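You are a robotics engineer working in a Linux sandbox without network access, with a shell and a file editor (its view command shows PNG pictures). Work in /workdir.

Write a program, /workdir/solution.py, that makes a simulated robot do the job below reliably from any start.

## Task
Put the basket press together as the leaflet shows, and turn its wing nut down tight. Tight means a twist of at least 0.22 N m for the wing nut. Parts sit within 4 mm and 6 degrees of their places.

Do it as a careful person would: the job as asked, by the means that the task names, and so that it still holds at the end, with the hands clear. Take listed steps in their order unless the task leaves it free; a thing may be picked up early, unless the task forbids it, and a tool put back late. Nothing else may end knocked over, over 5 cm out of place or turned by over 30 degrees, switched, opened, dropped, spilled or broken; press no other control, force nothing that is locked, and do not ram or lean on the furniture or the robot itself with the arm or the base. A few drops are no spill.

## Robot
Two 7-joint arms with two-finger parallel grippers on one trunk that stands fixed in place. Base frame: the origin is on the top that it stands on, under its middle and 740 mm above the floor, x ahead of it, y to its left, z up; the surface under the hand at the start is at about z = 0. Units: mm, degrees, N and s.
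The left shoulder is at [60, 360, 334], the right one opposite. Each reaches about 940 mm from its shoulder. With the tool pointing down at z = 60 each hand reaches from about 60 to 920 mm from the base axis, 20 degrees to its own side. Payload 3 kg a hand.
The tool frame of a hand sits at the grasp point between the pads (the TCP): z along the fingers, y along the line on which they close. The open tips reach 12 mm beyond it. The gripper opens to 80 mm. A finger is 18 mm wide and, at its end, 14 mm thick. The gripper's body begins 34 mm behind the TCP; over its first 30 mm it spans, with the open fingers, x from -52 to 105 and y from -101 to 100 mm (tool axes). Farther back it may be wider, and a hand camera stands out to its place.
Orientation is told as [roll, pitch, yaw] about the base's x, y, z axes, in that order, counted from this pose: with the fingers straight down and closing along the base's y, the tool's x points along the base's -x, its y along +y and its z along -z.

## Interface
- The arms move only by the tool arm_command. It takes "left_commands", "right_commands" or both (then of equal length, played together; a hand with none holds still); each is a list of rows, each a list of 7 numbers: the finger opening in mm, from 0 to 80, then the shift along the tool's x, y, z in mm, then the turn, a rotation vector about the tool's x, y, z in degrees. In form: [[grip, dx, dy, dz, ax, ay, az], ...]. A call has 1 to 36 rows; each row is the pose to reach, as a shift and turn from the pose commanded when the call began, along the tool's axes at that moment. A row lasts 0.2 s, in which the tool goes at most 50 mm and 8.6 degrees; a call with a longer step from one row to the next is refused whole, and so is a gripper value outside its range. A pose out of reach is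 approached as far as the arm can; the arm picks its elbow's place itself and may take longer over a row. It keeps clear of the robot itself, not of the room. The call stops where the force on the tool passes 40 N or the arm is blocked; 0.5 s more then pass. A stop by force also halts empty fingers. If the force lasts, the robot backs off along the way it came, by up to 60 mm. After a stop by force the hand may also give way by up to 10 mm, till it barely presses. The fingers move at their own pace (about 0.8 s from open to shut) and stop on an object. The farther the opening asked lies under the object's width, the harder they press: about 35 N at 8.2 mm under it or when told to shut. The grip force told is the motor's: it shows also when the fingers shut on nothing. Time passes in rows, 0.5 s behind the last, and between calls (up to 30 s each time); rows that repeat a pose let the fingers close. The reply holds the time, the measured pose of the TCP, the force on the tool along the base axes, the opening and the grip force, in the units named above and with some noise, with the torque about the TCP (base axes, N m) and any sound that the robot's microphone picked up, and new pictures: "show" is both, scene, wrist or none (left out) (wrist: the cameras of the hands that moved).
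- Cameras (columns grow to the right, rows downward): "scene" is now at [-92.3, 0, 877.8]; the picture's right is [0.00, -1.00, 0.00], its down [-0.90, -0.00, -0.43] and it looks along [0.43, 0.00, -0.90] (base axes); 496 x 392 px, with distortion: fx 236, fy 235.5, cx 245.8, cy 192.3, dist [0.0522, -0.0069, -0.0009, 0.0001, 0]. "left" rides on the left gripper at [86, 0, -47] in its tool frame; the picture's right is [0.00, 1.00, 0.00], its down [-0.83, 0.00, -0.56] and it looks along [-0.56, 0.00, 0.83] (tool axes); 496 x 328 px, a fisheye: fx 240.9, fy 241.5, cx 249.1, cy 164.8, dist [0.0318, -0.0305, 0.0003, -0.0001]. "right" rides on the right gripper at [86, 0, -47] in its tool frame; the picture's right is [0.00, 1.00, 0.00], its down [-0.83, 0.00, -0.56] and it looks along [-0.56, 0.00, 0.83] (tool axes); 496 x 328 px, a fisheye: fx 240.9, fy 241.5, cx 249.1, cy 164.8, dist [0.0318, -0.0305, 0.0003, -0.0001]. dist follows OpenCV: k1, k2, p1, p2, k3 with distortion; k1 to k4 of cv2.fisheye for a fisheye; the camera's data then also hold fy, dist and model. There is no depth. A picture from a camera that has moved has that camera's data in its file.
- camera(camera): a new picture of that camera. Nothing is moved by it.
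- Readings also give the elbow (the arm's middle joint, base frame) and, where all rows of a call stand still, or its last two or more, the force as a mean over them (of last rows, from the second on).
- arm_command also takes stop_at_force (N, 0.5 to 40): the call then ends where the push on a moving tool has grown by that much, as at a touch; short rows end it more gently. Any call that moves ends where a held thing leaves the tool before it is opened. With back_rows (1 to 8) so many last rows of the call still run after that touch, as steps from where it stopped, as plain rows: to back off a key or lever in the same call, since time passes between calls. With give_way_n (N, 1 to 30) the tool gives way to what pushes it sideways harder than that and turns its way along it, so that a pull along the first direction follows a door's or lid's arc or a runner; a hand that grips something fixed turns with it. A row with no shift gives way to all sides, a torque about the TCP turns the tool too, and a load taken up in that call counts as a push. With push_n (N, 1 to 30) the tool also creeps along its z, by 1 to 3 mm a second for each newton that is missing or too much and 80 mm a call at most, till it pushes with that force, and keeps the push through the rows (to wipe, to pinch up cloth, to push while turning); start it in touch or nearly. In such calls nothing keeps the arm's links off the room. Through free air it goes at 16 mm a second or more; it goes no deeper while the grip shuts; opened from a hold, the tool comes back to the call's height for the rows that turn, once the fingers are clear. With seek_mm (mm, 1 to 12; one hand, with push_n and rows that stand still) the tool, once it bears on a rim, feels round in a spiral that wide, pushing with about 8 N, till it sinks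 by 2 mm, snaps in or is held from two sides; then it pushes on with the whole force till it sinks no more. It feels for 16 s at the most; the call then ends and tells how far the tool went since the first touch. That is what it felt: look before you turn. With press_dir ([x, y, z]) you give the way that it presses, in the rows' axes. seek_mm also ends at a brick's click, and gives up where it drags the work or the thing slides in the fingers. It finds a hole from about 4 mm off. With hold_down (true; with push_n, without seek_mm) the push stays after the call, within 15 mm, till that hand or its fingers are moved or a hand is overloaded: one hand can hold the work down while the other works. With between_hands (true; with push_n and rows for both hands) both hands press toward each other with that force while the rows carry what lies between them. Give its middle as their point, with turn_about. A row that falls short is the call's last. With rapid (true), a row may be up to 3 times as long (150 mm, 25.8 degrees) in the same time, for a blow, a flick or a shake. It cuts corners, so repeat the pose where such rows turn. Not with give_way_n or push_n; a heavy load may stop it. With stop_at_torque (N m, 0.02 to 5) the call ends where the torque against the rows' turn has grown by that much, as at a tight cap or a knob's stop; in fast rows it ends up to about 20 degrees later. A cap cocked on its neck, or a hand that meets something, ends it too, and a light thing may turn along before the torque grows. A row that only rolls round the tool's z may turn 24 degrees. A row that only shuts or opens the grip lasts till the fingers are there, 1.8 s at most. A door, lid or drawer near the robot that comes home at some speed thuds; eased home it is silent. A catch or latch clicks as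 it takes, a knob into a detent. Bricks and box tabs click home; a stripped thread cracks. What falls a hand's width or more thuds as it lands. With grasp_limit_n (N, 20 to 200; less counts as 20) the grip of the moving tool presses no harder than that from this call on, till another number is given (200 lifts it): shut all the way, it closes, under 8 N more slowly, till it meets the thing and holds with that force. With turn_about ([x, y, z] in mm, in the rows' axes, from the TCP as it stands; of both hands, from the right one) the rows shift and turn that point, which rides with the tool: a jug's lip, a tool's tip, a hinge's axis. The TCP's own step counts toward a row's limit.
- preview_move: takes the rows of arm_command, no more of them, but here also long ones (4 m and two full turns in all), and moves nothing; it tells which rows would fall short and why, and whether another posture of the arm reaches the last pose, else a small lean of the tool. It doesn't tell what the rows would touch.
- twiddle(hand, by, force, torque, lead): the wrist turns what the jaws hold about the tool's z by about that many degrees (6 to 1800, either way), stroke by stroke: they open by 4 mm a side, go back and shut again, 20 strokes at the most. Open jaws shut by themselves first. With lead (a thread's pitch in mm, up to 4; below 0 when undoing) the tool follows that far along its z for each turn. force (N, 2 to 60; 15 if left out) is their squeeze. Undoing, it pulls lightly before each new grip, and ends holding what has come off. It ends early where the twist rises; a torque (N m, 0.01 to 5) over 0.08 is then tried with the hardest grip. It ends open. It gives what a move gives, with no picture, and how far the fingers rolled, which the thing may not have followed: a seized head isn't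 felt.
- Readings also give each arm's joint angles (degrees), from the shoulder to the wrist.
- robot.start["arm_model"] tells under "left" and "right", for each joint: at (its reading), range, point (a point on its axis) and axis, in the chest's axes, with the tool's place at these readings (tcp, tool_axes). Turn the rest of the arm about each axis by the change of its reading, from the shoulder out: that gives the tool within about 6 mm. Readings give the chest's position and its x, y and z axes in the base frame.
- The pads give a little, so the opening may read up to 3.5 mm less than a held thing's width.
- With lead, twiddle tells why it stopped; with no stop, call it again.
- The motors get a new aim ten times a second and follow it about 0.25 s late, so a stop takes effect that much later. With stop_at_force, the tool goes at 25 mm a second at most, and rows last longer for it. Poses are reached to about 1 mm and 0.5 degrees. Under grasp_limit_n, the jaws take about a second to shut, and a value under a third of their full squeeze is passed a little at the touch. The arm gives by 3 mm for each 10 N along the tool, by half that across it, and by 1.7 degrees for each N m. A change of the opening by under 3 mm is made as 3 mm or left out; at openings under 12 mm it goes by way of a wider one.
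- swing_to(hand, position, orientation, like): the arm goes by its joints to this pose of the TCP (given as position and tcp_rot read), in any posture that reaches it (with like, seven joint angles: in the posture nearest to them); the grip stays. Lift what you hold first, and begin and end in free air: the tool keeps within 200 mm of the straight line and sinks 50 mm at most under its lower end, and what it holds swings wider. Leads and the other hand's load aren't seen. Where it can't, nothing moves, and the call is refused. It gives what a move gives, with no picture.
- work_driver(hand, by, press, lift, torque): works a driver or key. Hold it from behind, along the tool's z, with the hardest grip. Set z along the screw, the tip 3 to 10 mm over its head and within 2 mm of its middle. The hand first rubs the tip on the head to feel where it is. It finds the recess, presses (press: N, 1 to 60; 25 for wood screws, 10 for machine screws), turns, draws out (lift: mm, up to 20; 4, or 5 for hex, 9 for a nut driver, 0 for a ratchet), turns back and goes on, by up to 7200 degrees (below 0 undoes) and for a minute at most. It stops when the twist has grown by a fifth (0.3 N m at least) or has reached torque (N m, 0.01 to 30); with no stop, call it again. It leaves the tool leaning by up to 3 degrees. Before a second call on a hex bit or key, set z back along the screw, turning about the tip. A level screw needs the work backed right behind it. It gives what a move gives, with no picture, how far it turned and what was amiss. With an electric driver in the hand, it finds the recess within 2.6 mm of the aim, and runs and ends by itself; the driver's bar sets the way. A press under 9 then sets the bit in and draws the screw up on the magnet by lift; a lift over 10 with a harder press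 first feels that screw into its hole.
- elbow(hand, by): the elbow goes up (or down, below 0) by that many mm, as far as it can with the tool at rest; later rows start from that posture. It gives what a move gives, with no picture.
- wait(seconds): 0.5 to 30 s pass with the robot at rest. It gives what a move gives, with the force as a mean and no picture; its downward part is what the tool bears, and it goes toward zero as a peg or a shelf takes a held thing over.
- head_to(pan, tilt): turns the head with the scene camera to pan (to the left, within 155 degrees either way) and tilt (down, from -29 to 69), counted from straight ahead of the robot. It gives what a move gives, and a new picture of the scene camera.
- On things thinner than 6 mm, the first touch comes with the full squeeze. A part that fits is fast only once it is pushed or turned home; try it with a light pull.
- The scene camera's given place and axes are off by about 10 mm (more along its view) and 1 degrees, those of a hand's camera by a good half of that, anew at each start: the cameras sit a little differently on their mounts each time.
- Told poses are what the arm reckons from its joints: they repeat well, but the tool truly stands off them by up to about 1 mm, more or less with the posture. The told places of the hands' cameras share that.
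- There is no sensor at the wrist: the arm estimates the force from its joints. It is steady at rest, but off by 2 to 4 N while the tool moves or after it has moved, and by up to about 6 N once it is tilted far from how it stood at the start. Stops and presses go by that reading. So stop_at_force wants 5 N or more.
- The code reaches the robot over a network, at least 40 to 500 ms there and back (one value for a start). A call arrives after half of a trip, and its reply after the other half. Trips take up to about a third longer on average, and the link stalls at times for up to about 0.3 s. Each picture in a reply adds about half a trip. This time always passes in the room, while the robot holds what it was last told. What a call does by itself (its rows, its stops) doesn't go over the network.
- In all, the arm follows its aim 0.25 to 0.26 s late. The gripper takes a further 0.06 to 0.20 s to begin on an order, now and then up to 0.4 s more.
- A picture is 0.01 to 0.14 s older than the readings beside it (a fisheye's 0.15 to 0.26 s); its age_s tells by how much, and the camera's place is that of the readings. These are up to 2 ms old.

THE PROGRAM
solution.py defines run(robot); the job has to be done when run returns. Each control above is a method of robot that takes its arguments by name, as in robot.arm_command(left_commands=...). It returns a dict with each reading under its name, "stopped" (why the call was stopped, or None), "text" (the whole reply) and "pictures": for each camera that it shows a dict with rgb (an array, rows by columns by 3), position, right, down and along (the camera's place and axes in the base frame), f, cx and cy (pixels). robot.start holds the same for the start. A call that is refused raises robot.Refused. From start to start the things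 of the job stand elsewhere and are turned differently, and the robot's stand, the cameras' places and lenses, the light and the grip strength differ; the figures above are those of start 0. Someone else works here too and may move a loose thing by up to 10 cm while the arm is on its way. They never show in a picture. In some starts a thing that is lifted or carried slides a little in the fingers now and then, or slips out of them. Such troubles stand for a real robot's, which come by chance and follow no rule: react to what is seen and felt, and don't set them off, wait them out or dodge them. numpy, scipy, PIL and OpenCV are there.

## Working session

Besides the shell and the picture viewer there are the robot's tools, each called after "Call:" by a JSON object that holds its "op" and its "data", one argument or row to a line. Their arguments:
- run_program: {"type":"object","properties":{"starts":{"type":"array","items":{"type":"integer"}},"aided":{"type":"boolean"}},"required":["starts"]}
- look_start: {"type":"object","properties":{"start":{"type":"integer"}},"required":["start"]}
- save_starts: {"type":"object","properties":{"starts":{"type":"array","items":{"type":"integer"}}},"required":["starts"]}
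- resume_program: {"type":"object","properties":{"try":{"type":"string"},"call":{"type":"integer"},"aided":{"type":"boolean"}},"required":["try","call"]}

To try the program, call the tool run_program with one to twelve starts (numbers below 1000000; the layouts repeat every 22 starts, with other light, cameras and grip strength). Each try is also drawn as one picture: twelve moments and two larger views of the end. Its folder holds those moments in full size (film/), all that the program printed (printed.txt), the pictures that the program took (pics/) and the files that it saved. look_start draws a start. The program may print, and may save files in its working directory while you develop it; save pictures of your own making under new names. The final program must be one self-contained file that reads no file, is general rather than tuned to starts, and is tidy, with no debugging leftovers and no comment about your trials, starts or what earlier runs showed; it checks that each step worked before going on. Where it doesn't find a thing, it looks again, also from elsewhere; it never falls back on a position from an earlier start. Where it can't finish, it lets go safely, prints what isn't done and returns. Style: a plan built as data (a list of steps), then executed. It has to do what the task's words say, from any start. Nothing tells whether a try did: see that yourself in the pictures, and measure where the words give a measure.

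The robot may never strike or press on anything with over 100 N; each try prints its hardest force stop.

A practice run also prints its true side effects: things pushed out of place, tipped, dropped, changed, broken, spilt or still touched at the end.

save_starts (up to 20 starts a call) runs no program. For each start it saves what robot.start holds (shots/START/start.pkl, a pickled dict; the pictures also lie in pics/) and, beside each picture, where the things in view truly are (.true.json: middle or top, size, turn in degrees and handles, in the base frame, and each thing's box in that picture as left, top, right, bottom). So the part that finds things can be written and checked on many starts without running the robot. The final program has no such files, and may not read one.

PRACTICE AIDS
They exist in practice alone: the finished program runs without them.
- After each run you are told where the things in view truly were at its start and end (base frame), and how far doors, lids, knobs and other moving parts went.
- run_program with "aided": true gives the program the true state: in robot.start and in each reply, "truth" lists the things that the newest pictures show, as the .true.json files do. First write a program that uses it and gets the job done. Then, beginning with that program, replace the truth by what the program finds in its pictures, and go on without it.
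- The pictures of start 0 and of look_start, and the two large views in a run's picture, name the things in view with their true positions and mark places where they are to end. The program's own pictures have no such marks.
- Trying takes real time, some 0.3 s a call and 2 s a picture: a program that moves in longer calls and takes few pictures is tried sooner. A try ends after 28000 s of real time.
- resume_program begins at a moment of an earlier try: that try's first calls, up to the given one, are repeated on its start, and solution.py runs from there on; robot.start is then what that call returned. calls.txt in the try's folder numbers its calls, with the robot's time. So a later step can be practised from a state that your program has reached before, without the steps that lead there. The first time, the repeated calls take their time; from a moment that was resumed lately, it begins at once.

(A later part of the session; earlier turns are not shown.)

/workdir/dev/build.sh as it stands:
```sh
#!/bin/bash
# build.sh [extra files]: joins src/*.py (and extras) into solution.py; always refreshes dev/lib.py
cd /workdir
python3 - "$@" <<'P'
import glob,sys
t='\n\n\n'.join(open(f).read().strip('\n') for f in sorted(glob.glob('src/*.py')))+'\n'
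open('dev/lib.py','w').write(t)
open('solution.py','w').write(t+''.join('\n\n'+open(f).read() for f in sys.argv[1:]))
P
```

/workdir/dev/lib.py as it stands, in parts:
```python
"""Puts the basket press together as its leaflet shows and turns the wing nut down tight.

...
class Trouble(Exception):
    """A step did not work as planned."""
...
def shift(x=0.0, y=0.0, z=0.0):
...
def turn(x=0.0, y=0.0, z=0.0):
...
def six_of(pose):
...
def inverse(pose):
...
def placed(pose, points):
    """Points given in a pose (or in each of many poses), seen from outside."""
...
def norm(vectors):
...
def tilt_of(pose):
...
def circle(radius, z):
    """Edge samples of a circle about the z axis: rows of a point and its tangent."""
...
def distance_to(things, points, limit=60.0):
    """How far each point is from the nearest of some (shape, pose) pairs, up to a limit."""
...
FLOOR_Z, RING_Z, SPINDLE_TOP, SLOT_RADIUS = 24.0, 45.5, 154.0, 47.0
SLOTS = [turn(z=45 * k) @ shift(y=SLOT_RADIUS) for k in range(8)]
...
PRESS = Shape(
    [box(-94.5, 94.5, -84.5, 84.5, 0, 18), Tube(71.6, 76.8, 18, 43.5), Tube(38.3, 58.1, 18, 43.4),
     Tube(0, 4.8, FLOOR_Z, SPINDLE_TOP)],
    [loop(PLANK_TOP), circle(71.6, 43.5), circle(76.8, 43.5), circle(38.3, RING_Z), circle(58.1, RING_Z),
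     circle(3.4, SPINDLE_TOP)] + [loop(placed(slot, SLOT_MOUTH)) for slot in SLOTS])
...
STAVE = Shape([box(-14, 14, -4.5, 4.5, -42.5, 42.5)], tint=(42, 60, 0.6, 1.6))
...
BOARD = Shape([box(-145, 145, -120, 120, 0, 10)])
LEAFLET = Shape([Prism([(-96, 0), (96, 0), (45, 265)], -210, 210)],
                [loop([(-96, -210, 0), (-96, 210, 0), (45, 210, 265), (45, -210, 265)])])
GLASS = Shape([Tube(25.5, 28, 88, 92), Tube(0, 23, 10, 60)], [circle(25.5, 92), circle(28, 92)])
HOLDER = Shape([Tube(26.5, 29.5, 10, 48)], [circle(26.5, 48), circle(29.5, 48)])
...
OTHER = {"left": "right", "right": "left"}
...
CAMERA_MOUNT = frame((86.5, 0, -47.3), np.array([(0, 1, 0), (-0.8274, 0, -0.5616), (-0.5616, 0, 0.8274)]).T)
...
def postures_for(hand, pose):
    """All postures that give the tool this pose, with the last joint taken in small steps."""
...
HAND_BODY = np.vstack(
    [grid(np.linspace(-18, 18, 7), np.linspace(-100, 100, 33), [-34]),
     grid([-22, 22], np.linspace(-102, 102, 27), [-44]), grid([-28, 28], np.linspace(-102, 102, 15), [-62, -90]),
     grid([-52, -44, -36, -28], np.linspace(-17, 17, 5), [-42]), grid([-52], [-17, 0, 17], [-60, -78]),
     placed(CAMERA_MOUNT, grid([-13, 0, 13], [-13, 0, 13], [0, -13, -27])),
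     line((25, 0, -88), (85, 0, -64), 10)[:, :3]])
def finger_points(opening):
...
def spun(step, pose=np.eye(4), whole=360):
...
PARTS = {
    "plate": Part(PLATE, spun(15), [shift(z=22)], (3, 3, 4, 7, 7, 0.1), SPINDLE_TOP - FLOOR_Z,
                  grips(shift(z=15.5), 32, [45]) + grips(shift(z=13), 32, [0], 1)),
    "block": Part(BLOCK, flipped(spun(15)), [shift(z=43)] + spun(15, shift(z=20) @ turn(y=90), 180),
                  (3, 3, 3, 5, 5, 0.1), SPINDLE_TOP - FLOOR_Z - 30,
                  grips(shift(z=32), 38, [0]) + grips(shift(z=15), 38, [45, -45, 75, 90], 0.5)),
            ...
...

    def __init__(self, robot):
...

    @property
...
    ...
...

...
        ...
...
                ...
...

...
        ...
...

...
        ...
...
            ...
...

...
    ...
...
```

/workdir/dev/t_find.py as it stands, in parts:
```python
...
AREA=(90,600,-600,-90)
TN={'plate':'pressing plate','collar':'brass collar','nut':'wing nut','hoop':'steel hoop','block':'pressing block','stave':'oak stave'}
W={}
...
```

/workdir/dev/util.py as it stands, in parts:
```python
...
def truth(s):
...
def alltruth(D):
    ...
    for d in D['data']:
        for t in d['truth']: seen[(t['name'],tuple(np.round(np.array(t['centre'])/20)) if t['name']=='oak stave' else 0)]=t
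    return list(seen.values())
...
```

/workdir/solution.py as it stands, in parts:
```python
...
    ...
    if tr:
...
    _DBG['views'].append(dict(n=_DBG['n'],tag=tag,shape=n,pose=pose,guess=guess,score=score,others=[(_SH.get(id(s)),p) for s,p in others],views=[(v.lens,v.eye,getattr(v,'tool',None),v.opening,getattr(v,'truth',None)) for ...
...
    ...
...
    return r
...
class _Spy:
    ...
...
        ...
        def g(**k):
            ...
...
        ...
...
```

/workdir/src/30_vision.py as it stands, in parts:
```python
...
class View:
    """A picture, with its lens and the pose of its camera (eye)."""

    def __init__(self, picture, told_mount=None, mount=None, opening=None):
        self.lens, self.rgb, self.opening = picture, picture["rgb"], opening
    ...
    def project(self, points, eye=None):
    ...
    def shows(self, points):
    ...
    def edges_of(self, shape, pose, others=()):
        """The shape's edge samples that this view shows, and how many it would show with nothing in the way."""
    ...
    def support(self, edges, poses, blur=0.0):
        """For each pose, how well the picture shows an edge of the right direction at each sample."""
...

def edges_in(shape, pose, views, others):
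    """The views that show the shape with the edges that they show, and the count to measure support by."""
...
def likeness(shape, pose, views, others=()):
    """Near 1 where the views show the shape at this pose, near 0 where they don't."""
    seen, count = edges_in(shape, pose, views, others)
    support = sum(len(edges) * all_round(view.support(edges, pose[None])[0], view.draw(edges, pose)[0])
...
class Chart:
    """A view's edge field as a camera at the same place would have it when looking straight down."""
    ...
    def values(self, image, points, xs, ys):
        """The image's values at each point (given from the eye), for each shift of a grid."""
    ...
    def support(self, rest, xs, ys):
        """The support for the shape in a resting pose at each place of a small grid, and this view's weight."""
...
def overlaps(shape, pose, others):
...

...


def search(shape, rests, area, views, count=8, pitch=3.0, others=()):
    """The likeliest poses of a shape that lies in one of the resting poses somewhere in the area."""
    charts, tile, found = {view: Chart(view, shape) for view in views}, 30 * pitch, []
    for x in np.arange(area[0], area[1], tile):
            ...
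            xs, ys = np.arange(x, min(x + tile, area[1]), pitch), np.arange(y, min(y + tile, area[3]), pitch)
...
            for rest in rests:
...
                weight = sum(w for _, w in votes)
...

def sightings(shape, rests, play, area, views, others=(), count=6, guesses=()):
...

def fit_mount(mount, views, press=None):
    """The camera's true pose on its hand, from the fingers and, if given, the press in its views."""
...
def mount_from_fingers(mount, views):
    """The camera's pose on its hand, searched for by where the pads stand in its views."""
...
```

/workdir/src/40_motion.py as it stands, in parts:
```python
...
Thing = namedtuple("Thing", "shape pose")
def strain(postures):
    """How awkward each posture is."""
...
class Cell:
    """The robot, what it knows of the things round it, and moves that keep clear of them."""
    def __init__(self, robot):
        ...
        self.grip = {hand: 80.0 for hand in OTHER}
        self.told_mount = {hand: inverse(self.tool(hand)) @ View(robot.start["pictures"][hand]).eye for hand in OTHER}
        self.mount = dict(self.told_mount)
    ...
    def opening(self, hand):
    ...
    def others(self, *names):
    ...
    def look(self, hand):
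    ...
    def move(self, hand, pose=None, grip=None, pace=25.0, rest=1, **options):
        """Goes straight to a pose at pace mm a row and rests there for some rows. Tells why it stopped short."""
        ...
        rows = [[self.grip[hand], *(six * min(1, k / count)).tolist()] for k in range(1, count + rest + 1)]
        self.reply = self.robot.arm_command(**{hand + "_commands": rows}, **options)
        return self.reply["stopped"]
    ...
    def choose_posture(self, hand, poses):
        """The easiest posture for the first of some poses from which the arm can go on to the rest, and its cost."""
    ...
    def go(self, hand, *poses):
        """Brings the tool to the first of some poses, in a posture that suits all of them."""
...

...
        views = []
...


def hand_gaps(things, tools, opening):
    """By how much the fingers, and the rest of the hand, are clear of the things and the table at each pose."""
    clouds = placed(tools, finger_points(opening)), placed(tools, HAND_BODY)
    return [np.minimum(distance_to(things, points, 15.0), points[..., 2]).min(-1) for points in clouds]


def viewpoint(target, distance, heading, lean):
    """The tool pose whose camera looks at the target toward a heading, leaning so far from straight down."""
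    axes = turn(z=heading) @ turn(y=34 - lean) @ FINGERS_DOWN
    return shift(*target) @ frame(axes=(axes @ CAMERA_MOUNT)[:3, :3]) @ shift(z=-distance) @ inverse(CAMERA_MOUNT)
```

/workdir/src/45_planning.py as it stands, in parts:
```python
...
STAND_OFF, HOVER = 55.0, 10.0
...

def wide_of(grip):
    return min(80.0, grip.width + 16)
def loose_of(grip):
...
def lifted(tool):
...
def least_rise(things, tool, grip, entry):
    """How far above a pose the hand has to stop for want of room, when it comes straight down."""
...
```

```bash
cd /workdir && python3 - <<'E'
p='src/30_vision.py';t=open(p).read()
t=t.replace('''def search(''','''def best_views(views, point, count=4):
    """The views that show a point from nearest."""
    showing = [view for view in views if view.shows(np.array([point]))[0]]
    return sorted(showing or views, key=lambda view: norm(view.eye[:3, 3] - point))[:count]


def search(''')
t=t.replace("[Chart(view, shape) for view in views]","{view: Chart(view, shape) for view in views}")
t=t.replace('''            for rest in rests:
                votes = [chart.support(rest, xs, ys) for chart in charts]''','''            near = best_views(views, (xs.mean(), ys.mean(), 20))
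            for rest in rests:
                votes = [charts[view].support(rest, xs, ys) for view in near]''')
t=t.replace('''def fit_mount(''','''def sightings_of(shape, rests, play, area, views, others=(), count=6, guesses=()):
    """Where the shape may be in the area, as pairs of a pose and its likeness, the likeliest first."""
    guesses = [*guesses, *search(shape, rests, area, views, count, others=others)]
    tracked = [track(shape, guess, play, best_views(views, guess[:3, 3]), others) for guess in guesses]
    found = []
    for pose, score in sorted(tracked, key=lambda pair: -pair[1]):
        if not overlaps(shape, pose, [*others, *((shape, other) for other, _ in found)]):
            found.append((pose, score))
    return found


def fit_mount(''')
t=t.replace("def sightings(","def edges_in(").replace("= sightings(","= edges_in(").replace("sightings_of(","sightings(")
open(p,'w').write(t)
p='src/40_motion.py';t=open(p).read()
t=t.replace('''

def viewpoint(''','''
    def views_of(self, hand, target, distance, count, lean=25):
        """Pictures of a point from well-spread directions, which lean about so far from straight down."""
        if self.grip[hand] < 80:
            self.move(hand, grip=80)
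        angles = [(heading, slant) for heading in range(0, 360, 30) for slant in (-30, -15, 5, 25, 45)]
        tools = np.array([viewpoint(target, distance, *pair) for pair in angles])
        ways = (tools @ CAMERA_MOUNT)[:, :3, 2]
        sight = target - ways[:, None] * np.arange(45, distance, 8)[:, None]
        costs = np.array([strain(postures_for(hand, tool)).min(initial=np.inf) + ((abs(slant) - lean) / 20) ** 2
                          for tool, (_, slant) in zip(tools, angles)])
        costs += 3 * (distance_to(self.others(), sight).min(1) < 5)
        costs[np.minimum(*hand_gaps(self.others(), tools, 80)) < 15] = np.inf
        views = []
        while len(views) < count and np.isfinite(costs.min()):
            best = costs.argmin()
            costs[best] = np.inf
            if self.choose_posture(hand, [tools[best]])[1] < 8:
                self.go(hand, tools[best])
                views.append(self.look(hand))
                costs += 10 * np.exp(-(norm(ways - ways[best]) / 0.45) ** 2)
        if not views:
            raise Trouble(f"the {hand} hand cannot look at {np.round(target)}")
        return views


def hand_gaps(things, tools, opening):
    """By how much the fingers, and the rest of the hand, are clear of the things and the table at each pose."""
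    clouds = placed(tools, finger_points(opening)), placed(tools, HAND_BODY)
    return [np.minimum(distance_to(things, points, 15.0), points[..., 2]).min(-1) for points in clouds]


def viewpoint(''')
open(p,'w').write(t)
p='src/45_planning.py';t=open(p).read()
i=t.index('def hand_gaps');j=t.index('def wide_of')
open(p,'w').write(t[:i]+t[j:])
E
cat > src/50_job.py <<'E'
# ---------------------------------------------------------------- the job

TABLE = (90, 630, -630, 630)
HALVES = {"right": (90, 630, -630, 0), "left": (90, 630, 0, 630)}
LOOKOUTS = {"right": [(230, -200), (440, -200), (440, -360), (440, -520), (230, -520), (230, -360)],
            "left": [(270, 170), (440, 170), (440, 380), (270, 380)]}
STAVES = [f"stave {k + 1}" for k in range(8)]
SEATS = {"plate": [shift(z=FLOOR_Z + 15)], "block": [shift(z=FLOOR_Z + 65)],
         "stave": [slot @ shift(z=FLOOR_Z + 42.5) for slot in SLOTS], "hoop": [shift(z=FLOOR_Z + 81)],
         "collar": [shift(z=FLOOR_Z + 105)], "nut": spun(15, shift(z=FLOOR_Z + 123.5), 180)}
SEEN, SURE = 0.25, 0.4


def kind_of(name):
    return name.split()[0]


def around(point, reach):
    return point[0] - reach, point[0] + reach, point[1] - reach, point[1] + reach


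def hand_for(point):
    return "left" if point[1] > 0 else "right"


class Job(Cell):
    """The steps of the plan."""

    def __init__(self, robot):
        super().__init__(robot)
        self.fitted = {}

    @property
    def press(self):
        return self.things["press"].pose

    def set_press(self, pose):
        self.things["press"] = Thing(PRESS, pose)
        for name, seat in self.fitted.items():
            self.things[name] = Thing(PARTS[kind_of(name)].shape, pose @ seat)

    def find_press(self):
        scene = [View(self.robot.start["pictures"]["scene"])]
        for name, shape, rests, area in (
                ("press", PRESS, spun(10, whole=180), (120, 480, -240, 210)),
                ("leaflet", LEAFLET, [turn(z=a) for a in range(-9, 10, 3)], (480, 750, -240, 210))):
            pose, score = sightings(shape, rests, (6, 6, 0.1, 0.1, 0.1, 3), area, scene, count=3)[0]
            self.things[name] = Thing(shape, pose)
        for hand in OTHER:
            views = self.views_of(hand, self.press[:3, 3] + (0, 0, 60), 220, 4)
            mount = mount_from_fingers(self.mount[hand], views)
            pose, score = sightings(PRESS, spun(6, whole=180), (3, 3, 0.3, 0.05, 0.05, 3),
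                                    around(self.press[:2, 3], 45), views, count=2)[0]
            self.mount[hand] = fit_mount(mount, views, pose)
            self.set_press(track(PRESS, pose, (1, 1, 0.3, 0.05, 0.05, 1), views, rounds=0)[0])

    def survey(self, hand, names):
        views = [self.views_of(hand, (x, y, 20), 280, 1, lean=0)[0] for x, y in LOOKOUTS[hand]]
        area = HALVES[hand]
        if hand == "right":
            for name, shape, rests, play, least in (
                    ("glass", GLASS, [np.eye(4)], (2, 2, 2, 0.1, 0.1, 0.1), 0.45),
                    ("holder", HOLDER, [np.eye(4)], (2, 2, 2, 0.1, 0.1, 0.1), 0.53)):
                found = sightings(shape, rests, play, (90, 630, -810, -270), views, self.others())
                self.things.update({f"{name} {k}": Thing(shape, pose) for k, (pose, score) in enumerate(found)
                                    if score > least})
        for kind in dict.fromkeys(map(kind_of, names)):
            part, alike = PARTS[kind], [name for name in names if kind_of(name) == kind]
            found = sightings(part.shape, part.rests, part.play, area, views, self.others(), 6 + 2 * len(alike))
            self.things.update({name: Thing(part.shape, pose) for name, (pose, score) in zip(alike, found)
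                                if score > SEEN})
        pose, score = sightings(BOARD, [turn(z=a) for a in range(-12, 13, 3)], (4, 4, 0.3, 0.05, 0.05, 2), area, views, count=3)[0]
        self.things[hand + " board"] = Thing(BOARD, pose)

    def inspect(self, name, guess):
        """Looks closely at where a part is thought to be. Tells whether it is there."""
        part = PARTS[kind_of(name)]
        self.things[name] = Thing(part.shape, guess)
        views = self.views_of(hand_for(guess[:3, 3]), guess[:3, 3], 135 + part.shape.radius, 2)
        found = sightings(part.shape, part.rests, part.play, around(guess[:2, 3], 15), views, self.others(name), 3, [guess])
        if found and found[0][1] > SURE:
            self.things[name] = Thing(part.shape, found[0][0])
            return True
        del self.things[name]
        return False

    def take(self, name, carry):
        hand, grip, part = carry.hand, carry.grip, PARTS[kind_of(name)]
        pose = self.things[name].pose
        tool = pose @ carry.taken @ grip.pose
        self.go(hand, tool @ shift(z=-STAND_OFF), tool, lifted(tool))
        pose, score = track(part.shape, pose, (1, 1, 1, 0.3, 0.3, 0.3), [self.look(hand)], self.others(name), 2)
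        if score < SEEN:
            raise Trouble(f"the {name} is no longer where it was")
        tool = pose @ carry.taken @ grip.pose
        self.move(hand, tool @ shift(z=-32), grip=wide_of(grip), rest=4)
        if self.move(hand, tool, pace=4, stop_at_force=8):
            self.move(hand, tool @ shift(z=-STAND_OFF))
            raise Trouble(f"something is in the way of the fingers at the {name}")
        self.move(hand, grip=0, rest=4)
        self.held[hand] = Thing(part.shape, inverse(self.tool(hand)) @ pose @ carry.taken)
        del self.things[name]
        self.move(hand, lifted(self.tool(hand)), pace=6)
        self.check_hold(hand, grip)

    def check_hold(self, hand, grip):
        if not -5 < self.opening(hand) - grip.width < 3:
            raise Trouble("nothing is held as planned")
        view = self.look(hand)
        shape, pose = self.held[hand]
        pose, score = track(shape, view.tool @ pose, (1.5, 1.5, 1.5, 2, 2, 2), [view], self.others())
        self.held[hand] = Thing(shape, inverse(view.tool) @ pose)
        return view

    def aim(self, name, carry):
        hand, grip, part = carry.hand, carry.grip, PARTS[kind_of(name)]
        seat = inverse(self.press) @ carry.target
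        above = shift(z=part.entry + HOVER)
        rise = least_rise(self.others(), carry.target @ grip.pose, grip, part.entry)
        self.go(hand, above @ carry.target @ grip.pose, shift(z=rise) @ carry.target @ grip.pose)
        for _ in range(3):
            view = self.check_hold(hand, grip)
            load = (part.shape, view.tool @ self.held[hand].pose)
            pose, score = track(PRESS, self.press, (1.5, 1.5, 1, 0.15, 0.15, 0.5), [view], self.others("press") + [load], 2)
            self.set_press(pose)
            tool = self.press @ seat @ inverse(self.held[hand].pose)
            error = six_of(inverse(self.tool(hand)) @ above @ tool)
            self.move(hand, above @ tool, pace=5)
            if norm(error) < 1.5:
                break
        return seat, tool

    def put(self, name, carry):
        hand, grip, part = carry.hand, carry.grip, PARTS[kind_of(name)]
        seat, tool = self.aim(name, carry)
        rise = least_rise(self.others(), tool, grip, part.entry)
        if self.move(hand, shift(z=max(rise, part.entry - 10)) @ tool, pace=2, stop_at_force=8):
            raise Trouble("blocked")
        if rise < part.entry - 10:
            self.move(hand, shift(z=rise) @ tool, pace=4, stop_at_force=10)
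        self.move(hand, grip=loose_of(grip), rest=3)
        del self.held[hand]
        self.move(hand, self.tool(hand) @ shift(z=-STAND_OFF), pace=10)
        self.fitted[name] = seat
        self.set_press(self.press)
        views = self.views_of(hand, placed(self.press @ seat, [(0, 0, 0)])[0], 190, 2, lean=35)
        self.set_press(track(PRESS, self.press, (1.5, 1.5, 1, 0.1, 0.1, 0.5), views, self.others("press"), 2)[0])
        pose, score = track(part.shape, self.press @ seat, (1, 1, 5, 2, 2, 1), views, self.others(name))
        print("SEATED", name, six_of(inverse(self.press @ seat) @ pose).round(1), round(score, 2))

    def plan_for(self, name):
        part = PARTS[kind_of(name)]
        free = [seat for seat in SEATS[kind_of(name)] if all(norm((seat - other)[:3, 3]) > 5 for other in self.fitted.values())]
        targets = [self.press @ seat @ twin for seat in (free[:1] if kind_of(name) == "stave" else free) for twin in part.twins]
        return plan_carry(self, name, part, [grip for grip in part.grips if grip.final], targets, part.entry)

    def fit(self, name):
        if not self.inspect(name, self.things[name].pose):
            raise Trouble("not found")
        carry = self.plan_for(name)
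        self.take(name, carry)
        self.put(name, carry)
E
cat > dev/debug.py <<'E'
import pickle as _pk, time as _tm, sys as _sys, os as _os
np.set_printoptions(precision=1,suppress=True,linewidth=200)
_SH={id(v):k for k,v in list(globals().items()) if isinstance(v,Shape)}
_DBG=dict(n=0,calls=0,ims=[],truth={},views=[],t0=_tm.time())
_TN={'PLATE':'pressing plate','COLLAR':'brass collar','NUT':'wing nut','HOOP':'steel hoop','BLOCK':'pressing block','STAVE':'oak stave'}
def _crop(view,shape,pose,others,label):
    px=view.project(placed(pose,shape.surface));c=(px.min(0)+px.max(0))/2;w=min(330,max(60,(px.max(0)-px.min(0)).max()*1.35));sc=240/w
    M=np.float32([[sc,0,120-c[0]*sc],[0,sc,120-c[1]*sc]])
    im=cv2.warpAffine(view.rgb,M,(240,240),flags=cv2.INTER_CUBIC)
    e,_=view.edges_of(shape,pose,others)
    for x,y in view.project(placed(pose,e[:,:3]))*sc+M[:,2]: cv2.circle(im,(int(round(x)),int(round(y))),1 if sc>1.2 else 0,(0,255,0),-1)
    im=np.ascontiguousarray(im[::-1,::-1]);cv2.putText(im,label,(2,12),0,.42,(0,0,0),3);cv2.putText(im,label,(2,12),0,.42,(255,255,255),1)
    return im
def _report(tag,shape,pose,score,views,others,guess=None):
    n=_SH.get(id(shape),'?');_DBG['n']+=1;e=''
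    tr=[t for t in getattr(views[-1],'truth',None) or [] if t['name']==_TN.get(n)]
    if tr:
        t=min(tr,key=lambda t:norm(pose[:3,3]-t['centre']));e=f"err {pose[:3,3]-t['centre']} true tilt {t['tilt']}"
    print(f"  #{_DBG['n']} {tag} {n} {score:.2f} at {pose[:3,3]} tilt {tilt_of(pose):.1f}",'' if guess is None else f"d {six_of(inverse(guess)@pose)}",e)
    for v in best_views(views,pose[:3,3],2): _DBG['ims'].append(_crop(v,shape,pose,others,f"#{_DBG['n']} {tag} {score:.2f}"))
    _DBG['views'].append(dict(n=_DBG['n'],tag=tag,shape=n,pose=pose,guess=guess,score=score,others=[(_SH.get(id(s)),p) for s,p in others],views=[(v.lens,v.eye,getattr(v,'tool',None),v.opening,getattr(v,'truth',None)) for v in views]))
_track=track
def track(shape,guess,spread,views,others=(),*a,**k):
    r=_track(shape,guess,spread,views,others,*a,**k);f=_sys._getframe(1)
    while f.f_code.co_name.startswith('<'): f=f.f_back
    if f.f_code.co_name not in('sightings','best_track'): _report(f.f_code.co_name,shape,*r,views,others,guess)
    return r
if 'best_track' in globals():
    _best_track=best_track
    def best_track(shape,guesses,spread,views,others=(),*a,**k):
        r=_best_track(shape,guesses,spread,views,others,*a,**k);_report(_sys._getframe(1).f_code.co_name,shape,*r,views,others,guesses[0]);return r
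_sightings=sightings
def sightings(shape,rests,play,area,views,others=(),*a,**k):
    r=_sightings(shape,rests,play,area,views,others,*a,**k)
    if r:_report(_sys._getframe(1).f_code.co_name,shape,*r[0],views,others)
    if len(r)!=1:print('     others',[(p[:3,3].round().astype(int).tolist(),round(s,2)) for p,s in r[1:10 if shape is STAVE else 3]])
    return r
_plan_carry=plan_carry
def plan_carry(cell,name,part,*a,**k):
    t=_tm.time();r=_plan_carry(cell,name,part,*a,**k)
    print('  plan',name,r and (round(float(r.cost),1),r.hand,'grip',[g is r.grip for g in part.grips].index(True),'to',r.target[:3,3].round().tolist()),f'{_tm.time()-t:.1f}s');return r
_look=Cell.look
def _look2(self,hand):
    v=_look(self,hand);v.truth=_DBG.get('last',{}).get('truth');return v
Cell.look=_look2
class _Spy:
    def __init__(s,r): s._r=r
    def __getattr__(s,n):
        f=getattr(s._r,n)
        if n in('start','Refused'): return f
        def g(**k):
            try: r=f(**k)
            except s._r.Refused as e: print('  REFUSED',n,e);raise
            _DBG['calls']+=1;_DBG['last']=r
            h=k.get('hand') or ('left' if 'left_commands' in k else 'right')
            opts={a:b for a,b in k.items() if not a.endswith('commands')}
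            if n in('arm_command','twiddle') and (opts or r['stopped'] or 'reach' in r['text'] or k[h+'_commands'][0][0]==0 and not any(k[h+'_commands'][0][1:])):
                print(f"    c{_DBG['calls']} {h[0]} {opts} p{r[h+'_position']} f{r[h+'_force']} t{r[h+'_ft_torque']} w{r[h+'_gripper_width']}",r['stopped'] or '','OUT OF REACH' if 'reach' in r['text'] else '')
            elif r.get('stopped'): print('    STOPPED',n,r['stopped'])
            return r
        return g
def _dump(views=True):
    I=_DBG['ims']
    for k in range(0,len(I),48):
        J=I[k:k+48];J+=[np.zeros_like(J[0])]*(-len(J)%8)
        cv2.imwrite(f'dbg{k//48}.jpg',np.vstack([np.hstack(J[i:i+8]) for i in range(0,len(J),8)])[...,::-1])
    if views:_pk.dump(_DBG['views'],open('views.pkl','wb'))
    print(f"real {_tm.time()-_DBG['t0']:.0f}s cpu {_tm.process_time():.0f}s calls {_DBG['calls']}")
def _state(j):
    return dict(things={k:(_SH[id(t.shape)],t.pose.tolist()) for k,t in j.things.items()},held={k:(_SH[id(t.shape)],t.pose.tolist()) for k,t in j.held.items()},grip=dict(j.grip),
      **{a:{k:v.tolist() for k,v in getattr(j,a).items()} for a in('mount','told_mount','fitted')})
def _mark(j,label):
    print(f"== {label} after call {_DBG['calls']} clock {j.reply.get('clock')}")
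    open(f"state_{_DBG['calls']}.txt",'w').write(repr(_state(j)))
def _restore(robot,S,calls=0):
    j=Job.__new__(Job);j.robot=robot;_DBG['calls']=calls;j.reply=robot.wait(seconds=0.5);j.grip=S['grip']
    for a in('things','held'): setattr(j,a,{k:Thing(globals()[s],np.array(p)) for k,(s,p) in S[a].items()})
    for a in('mount','told_mount','fitted'): setattr(j,a,{k:np.array(v) for k,v in S[a].items()})
    return j
E
cat > dev/x1.py <<'E'
def run(robot):
    j=Job(_Spy(robot))
    try:
        j.find_press();j.survey('left',STAVES);j.survey('right',['plate','collar','nut','hoop','block'])
        for n in ['plate','block']+STAVES+['hoop','collar']:
            _mark(j,n);j.fit(n)
    finally: _mark(j,'end');_dump()
E
dev/build.sh dev/debug.py dev/x1.py && python3 -c "
import sys; sys.path.insert(0,'dev')
from util import *
for s in (5,8,19,20,6,10):
    print(s,[(t['name'].split()[-1],t['centre'][:2],t['tilt'],t['yaw']) for t in truth(s) if t['name'] in('basket press','pressing plate','wing nut','brass collar')])
" && python3 -c "import solution"
```

```text
5 [('press', [323.0, 9.0], 0, 118.0), ('plate', [250.0, -409.0], 0, 5.0), ('collar', [393.0, -366.0], 0, 104.0), ('nut', [163.0, -225.0], 0, -151.0)]
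8 [('press', [308.0, -10.0], 0, -22.0), ('plate', [240.0, -274.0], 0, 3.0), ('collar', [370.0, -365.0], 0, 72.0), ('nut', [162.0, -203.0], 0, 97.0)]
19 [('press', [311.0, -22.0], 0, -96.0), ('plate', [215.0, -264.0], 0, -60.0), ('collar', [351.0, -350.0], 0, -91.0), ('nut', [235.0, -411.0], 0, -128.0)]
20 [('press', [237.0, -32.0], 0, -170.0), ('plate', [213.0, -260.0], 0, -59.0), ('collar', [392.0, -474.0], 0, -82.0), ('nut', [196.0, -430.0], 0, -124.0)]
6 [('press', [376.0, 31.0], 0, -101.0), ('plate', [230.0, -162.0], 11, -114.0), ('collar', [312.0, -322.0], 0, -54.0), ('nut', [217.0, -311.0], 0, -146.0)]
10 [('press', [280.0, 7.0], 0, -85.0), ('plate', [155.0, -227.0], 9, 26.0), ('collar', [445.0, -206.0], 0, 157.0), ('nut', [195.0, -311.0], 0, 6.0)]
```

Call:
{"op": "run_program", "data": {
  "starts": [8],
  "aided": true
}}

```text
start 8: the program crashed; ended at 287 s after 151 calls; force stops 0; side effects: press stave1 is still touched; picture: runs/009_start8/film.png
truly, at the start (base frame, mm): basket press middle [308.0, -10.0, 77.0], turned -22.0 degrees; oak stave middle [441.0, 361.0, 53.0], turned -91.0 degrees; oak stave middle [440.0, 303.0, 53.0], turned -91.0 degrees; oak stave middle [439.0, 245.0, 53.0], turned -91.0 degrees; oak stave middle [439.0, 187.0, 53.0], turned -91.0 degrees; oak stave middle [321.0, 362.0, 53.0], turned -91.0 degrees; oak stave middle [320.0, 304.0, 53.0], turned -91.0 degrees; oak stave middle [319.0, 246.0, 53.0], turned -91.0 degrees; oak stave middle [319.0, 188.0, 53.0], turned -91.0 degrees; pressing plate middle [240.0, -274.0, 25.0], turned 3.0 degrees; steel hoop middle [396.0, -237.0, 17.0], turned -19.0 degrees; pressing block middle [434.0, -357.0, 45.0], turned -166.0 degrees; brass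 collar middle [370.0, -365.0, 15.0], turned 72.0 degrees; wing nut middle [162.0, -203.0, 14.0], turned 97.0 degrees; press leaflet middle [614.0, -17.0, 133.0], turned -90.0 degrees; fittings board middle [351.0, -300.0, 5.0], turned -90.0 degrees
truly, at the end (base frame, mm): basket press middle [307.0, -10.0, 77.0], turned -22.0 degrees; oak stave middle [440.0, 360.0, 53.0], turned -91.0 degrees; oak stave middle [300.0, -47.0, 88.0], turned -24.0 degrees; oak stave middle [438.0, 244.0, 53.0], turned -91.0 degrees; oak stave middle [437.0, 186.0, 53.0], turned -91.0 degrees; oak stave middle [320.0, 362.0, 53.0], turned -91.0 degrees; oak stave middle [319.0, 304.0, 53.0], turned -91.0 degrees; oak stave middle [318.0, 246.0, 53.0], turned -91.0 degrees; oak stave middle [317.0, 188.0, 53.0], turned -91.0 degrees; pressing plate middle [311.0, 1.0, 45.0], turned 11.0 degrees; steel hoop middle [396.0, -237.0, 17.0], turned -19.0 degrees; pressing block middle [312.0, 1.0, 95.0], turned 133.0 degrees; brass collar middle [370.0, -365.0, 15.0], turned 72.0 degrees; wing nut middle [162.0, -203.0, 14.0], turned 97.0 degrees; fittings board middle [351.0, -300.0, 5.0], turned -90.0 degrees; press leaflet middle [623.0, 4.0, 133.0], turned -88.0 degrees
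1  
    c115 r {'stop_at_force': 10} p[312.4, 1.6, 126.2] f[-0.7, -2.9, 9.0] t[-0.11, 0.25, 0.15] w37.1  
  #31 put PRESS 0.90 at [312.3   1.2  -0.7] tilt 0.3 d [-0.6 -0.1 -0.1  0.  -0.1 -0.1] 
  #32 put BLOCK 0.70 at [313.7   1.4  93.5] tilt 0.2 d [ 0.  -0.9  5.2 -0.2 -0.1 -0. ] err [ 0.7  1.4 -1.5] true tilt 0
SEATED block [ 0.  -0.9  5.2 -0.2 -0.1 -0. ] 0.7
== stave 1 after call 124 clock 244.5
  #33 inspect STAVE 0.57 at [440.4 302.1  49.1] tilt 1.1  err [ 0.4 -0.9 -3.9] true tilt 0
  plan stave 1 (3.2, 'left', 'grip', 0, 'to', [295.0, -42.0, 66.0]) 0.3s
  #34 take STAVE 0.58 at [439.2 301.8  49.5] tilt 1.0 d [-0.4  1.1  0.4  0.2 -0.   0. ] err [-0.8 -1.2 -3.5] true tilt 0
    c138 l {'stop_at_force': 8} p[439.4, 301.7, 91.5] f[0.2, 1.0, -1.4] t[-0.33, 0.03, 0.07] w25.2  
    c139 l {} p[439.4, 301.7, 91.6] f[0.2, 0.3, -1.4] t[-0.27, -0.02, 0.26] w8.3  
  #35 check_hold STAVE 0.88 at [439.  301.7  89.9] tilt 1.3 d [-0.4  0.5  0.4 -0.4 -0.3  0.2] err [ 0.  -1.3 -3.1] true tilt 0
  #36 check_hold STAVE 0.46 at [294.5 -42.9  96.5] tilt 2.5 d [ 0.4 -0.6 -1.4 -1.  -2.4 -0.2] err [-9.5  3.1 -5.5] true tilt 14
  #37 aim PRESS 0.86 at [311.4  -0.4  -1.1] tilt 0.3 d [ 0.2  1.8 -0.4  0.   0.  -0.1] 
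  #38 check_hold STAVE 0.54 at [295.9 -44.1  98.7] tilt 0.6 d [ 2.5  0.   1.  -0.1 -0.5  0.2] err [-7.1  2.9 -4.3] true tilt 12
  #39 aim PRESS 0.89 at [311.2  -0.1  -1. ] tilt 0.3 d [ 0.3 -0.2  0.1  0.   0.  -0.1] 
  #40 check_hold STAVE 0.54 at [296.1 -44.1  96.8] tilt 0.6 d [ 0.4  0.4 -0.4  0.1  0.2  1.2] err [-6.9  2.9 -4.2] true tilt 11
  #41 aim PRESS 0.88 at [311.1  -0.3  -1.1] tilt 0.4 d [ 0.1  0.2 -0.2  0.1 -0.  -0.1] 
    c151 l {'stop_at_force': 8} p[293.5, -43.8, 125.4] f[-1.7, -0.2, -0.7] t[0.05, -0.17, 0.09] w8.3 stopped in row 10 (left hand): the force on the tool changed by as much as was asked; the commanded pose now lies on the row's line, as far along as the tool got 
== end after call 151 clock 286.8
real 395s cpu 70s calls 151
Traceback (most recent call last):
  File "solution.py", line 1135, in run
    _mark(j,n);j.fit(n)
               ~~~~~^^^
  File "solution.py", line 1046, in fit
    self.put(name, carry)
    ~~~~~~~~^^^^^^^^^^^^^
  File "solution.py", line 1022, in put
    raise Trouble("blocked")
<run_path>.Trouble: blocked
```

```bash
cd /workdir && cut -c1-220 runs/009_start8/printed.txt | head -64
```

```text
  #1 find_press PRESS 0.63 at [340.7  15.3   0. ] tilt 0.0  
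     others [([408, -214, 0], 0.36)]
  #2 find_press LEAFLET 0.31 at [653.1   6.   -0. ] tilt 0.0  
  #3 find_press PRESS 0.86 at [311.2  -0.   -2.4] tilt 0.0  
  #4 find_press PRESS 0.87 at [311.4   0.   -1.5] tilt 0.1 d [-0.1 -0.1  1.   0.   0.   0. ] 
  #5 find_press PRESS 0.71 at [313.    1.8  -2.4] tilt 0.0  
  #6 find_press PRESS 0.88 at [311.7   1.2  -0.8] tilt 0.0 d [ 1.   1.1  1.6  0.   0.  -0. ] 
  #7 survey STAVE 0.61 at [438.7 301.9  50.4] tilt 1.0  err [-1.3 -1.1 -2.6] true tilt 0
     others [([320, 361, 51], 0.56), ([440, 360, 49], 0.49), ([438, 244, 50], 0.47), ([319, 304, 52], 0.43), ([316, 189, 51], 0.41), ([317, 247, 52], 0.41), ([581, 604, 51], 0.31), ([424, 621, 54], 0.19), ([597, 623, 49]
  #8 survey BOARD 0.48 at [348.4 274.8  -0.7] tilt 0.0  
  #9 survey GLASS 0.73 at [ 312.4 -584.8   -1.7] tilt 0.0  
     others [([313, -703, -3], 0.51), ([126, -645, -1], 0.26)]
  #10 survey HOLDER 0.69 at [ 228.  -544.6   -1. ] tilt 0.0  
     others [([228, -665, 0], 0.55), ([244, -282, -6], 0.38)]
  #11 survey PLATE 0.83 at [ 239.6 -273.1   23.9] tilt 0.5  err [-0.4  0.9 -1.1] true tilt 0
  #12 survey COLLAR 0.79 at [ 369.1 -363.9   13.5] tilt 2.2  err [-0.9  1.1 -1.5] true tilt 0
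  #13 survey NUT 0.63 at [ 162.1 -202.4   13.9] tilt 0.9  err [ 0.1  0.6 -0.1] true tilt 0
     others [([541, -153, 23], 0.04)]
  #14 survey HOOP 0.81 at [ 395.6 -235.8   16.4] tilt 0.4  err [-0.4  1.2 -0.6] true tilt 0
     others [([95, -341, 14], 0.14), ([127, -3, 5], 0.12)]
  #15 survey BLOCK 0.57 at [ 433.6 -356.4   44.3] tilt 0.4  err [-0.4  0.6 -0.7] true tilt 0
     others [([226, -513, 12], 0.34), ([390, -223, 11], 0.24)]
  #16 survey BOARD 0.54 at [ 350.7 -299.6   -0.5] tilt 0.0  
== plate after call 58 clock 109.6
  #17 inspect PLATE 0.79 at [ 240.5 -273.7   24.6] tilt 0.7  err [ 0.5  0.3 -0.4] true tilt 0
  plan plate (2.2, 'right', 'grip', 0, 'to', [312.0, 1.0, 38.0]) 1.1s
  #18 take PLATE 0.82 at [ 239.6 -274.1   24.6] tilt 0.7 d [-0.9 -0.4 -0.   0.  -0.   0. ] err [-0.4 -0.1 -0.4] true tilt 0
    c71 r {'stop_at_force': 8} p[239.6, -274.4, 40.2] f[1.0, -0.3, -0.7] t[0.04, 0.25, -0.03] w48.1  
    c72 r {} p[239.7, -274.4, 40.1] f[1.3, 0.0, -0.8] t[0.01, 0.29, -0.02] w30.4  
  #19 check_hold PLATE 0.83 at [ 252.3 -271.4   58. ] tilt 0.4 d [-0.3 -0.2 -1.  -0.5 -0.2  0.1] err [-0.7 -0.4 -1. ] true tilt 0
  #20 check_hold PLATE 0.74 at [312.2   0.9 177.4] tilt 0.2 d [0.  0.  0.  0.3 0.2 0. ] err [ 0.2 -0.1 -1.6] true tilt 1
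  #21 aim PRESS 0.73 at [310.8   0.7  -0.3] tilt 0.0 d [ 0.6  0.7  0.5 -0.  -0.  -0.2] 
  #22 check_hold PLATE 0.76 at [311.6   0.5 178.9] tilt 0.3 d [-0.  -0.   0.  -0.1 -0.1  0. ] err [-0.4 -0.5 -1.1] true tilt 1
  #23 aim PRESS 0.70 at [311.1   0.7  -0.1] tilt 0.0 d [-0.3 -0.1  0.2 -0.  -0.  -0.1] 
    c82 r {'stop_at_force': 8} p[311.2, 0.3, 175.6] f[0.3, -0.4, 0.8] t[0.06, -0.03, 0.21] w30.4  
    c83 r {'stop_at_force': 10} p[311.5, 0.8, 59.9] f[0.0, -6.5, 5.3] t[0.28, 0.06, -0.04] w30.4  
  #24 put PRESS 0.85 at [311.9   1.2  -0.4] tilt 0.2 d [-0.6 -0.8 -0.3  0.2 -0.1  0.2] 
  #25 put PLATE 0.71 at [311.9   2.6  45.1] tilt 3.9 d [0.4 1.3 6.4 3.5 1.7 0. ] err [-0.1  1.6  0.1] true tilt 0
SEATED plate [0.4 1.3 6.4 3.5 1.7 0. ] 0.71
== block after call 93 clock 193.7
  #26 inspect BLOCK 0.55 at [ 433.7 -356.9   44.5] tilt 0.9  err [-0.3  0.1 -0.5] true tilt 0
  plan block (1.6, 'right', 'grip', 0, 'to', [312.0, 1.0, 89.0]) 1.3s
  #27 take BLOCK 0.59 at [ 434.6 -356.2   44.3] tilt 0.8 d [ 0.9  0.7 -0.2 -0.1  0.   0. ] err [ 0.6  0.8 -0.7] true tilt 0
    c105 r {'stop_at_force': 8} p[435.1, -356.7, 76.3] f[0.5, -1.8, -0.7] t[0.3, 0.1, 0.14] w54.0  
    c106 r {} p[435.1, -356.8, 76.4] f[0.6, -1.6, -0.5] t[0.24, 0.06, 0.14] w37.3  
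  #28 check_hold BLOCK 0.69 at [ 435.7 -356.6   83.4] tilt 0.8 d [-0.6 -0.5 -0.5 -0.1  0.  -0.1] err [ 1.7  0.4 -1.6] true tilt 0
  #29 check_hold BLOCK 0.64 at [314.    1.4 198. ] tilt 0.6 d [ 0.1  0.  -0.3  0.   0.2  0.1] err [ 1.   1.4 -2. ] true tilt 0
  #30 aim PRESS 0.92 at [311.7   1.3  -0.6] tilt 0.2 d [ 0.3 -0.  -0.2  0.  -0.1  0.1] 
    c114 r {'stop_at_force': 8} p[312.0, 1.8, 211.0] f[0.5, -0.2, 1.9] t[0.15, 0.22, 0.19] w37.1  
    c115 r {'stop_at_force': 10} p[312.4, 1.6, 126.2] f[-0.7, -2.9, 9.0] t[-0.11, 0.25, 0.15] w37.1  
  #31 put PRESS 0.90 at [312.3   1.2  -0.7] tilt 0.3 d [-0.6 -0.1 -0.1  0.  -0.1 -0.1] 
  #32 put BLOCK 0.70 at [313.7   1.4  93.5] tilt 0.2 d [ 0.  -0.9  5.2 -0.2 -0.1 -0. ] err [ 0.7  1.4 -1.5] true tilt 0
SEATED block [ 0.  -0.9  5.2 -0.2 -0.1 -0. ] 0.7
== stave 1 after call 124 clock 244.5
  #33 inspect STAVE 0.57 at [440.4 302.1  49.1] tilt 1.1  err [ 0.4 -0.9 -3.9] true tilt 0
  plan stave 1 (3.2, 'left', 'grip', 0, 'to', [295.0, -42.0, 66.0]) 0.3s
  #34 take STAVE 0.58 at [439.2 301.8  49.5] tilt 1.0 d [-0.4  1.1  0.4  0.2 -0.   0. ] err [-0.8 -1.2 -3.5] true tilt 0
    c138 l {'stop_at_force': 8} p[439.4, 301.7, 91.5] f[0.2, 1.0, -1.4] t[-0.33, 0.03, 0.07] w25.2  
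    c139 l {} p[439.4, 301.7, 91.6] f[0.2, 0.3, -1.4] t[-0.27, -0.02, 0.26] w8.3  
  #35 check_hold STAVE 0.88 at [439.  301.7  89.9] tilt 1.3 d [-0.4  0.5  0.4 -0.4 -0.3  0.2] err [ 0.  -1.3 -3.1] true tilt 0
  #36 check_hold STAVE 0.46 at [294.5 -42.9  96.5] tilt 2.5 d [ 0.4 -0.6 -1.4 -1.  -2.4 -0.2] err [-9.5  3.1 -5.5] true tilt 14
  #37 aim PRESS 0.86 at [311.4  -0.4  -1.1] tilt 0.3 d [ 0.2  1.8 -0.4  0.   0.  -0.1] 
  #38 check_hold STAVE 0.54 at [295.9 -44.1  98.7] tilt 0.6 d [ 2.5  0.   1.  -0.1 -0.5  0.2] err [-7.1  2.9 -4.3] true tilt 12
  #39 aim PRESS 0.89 at [311.2  -0.1  -1. ] tilt 0.3 d [ 0.3 -0.2  0.1  0.   0.  -0.1] 
```

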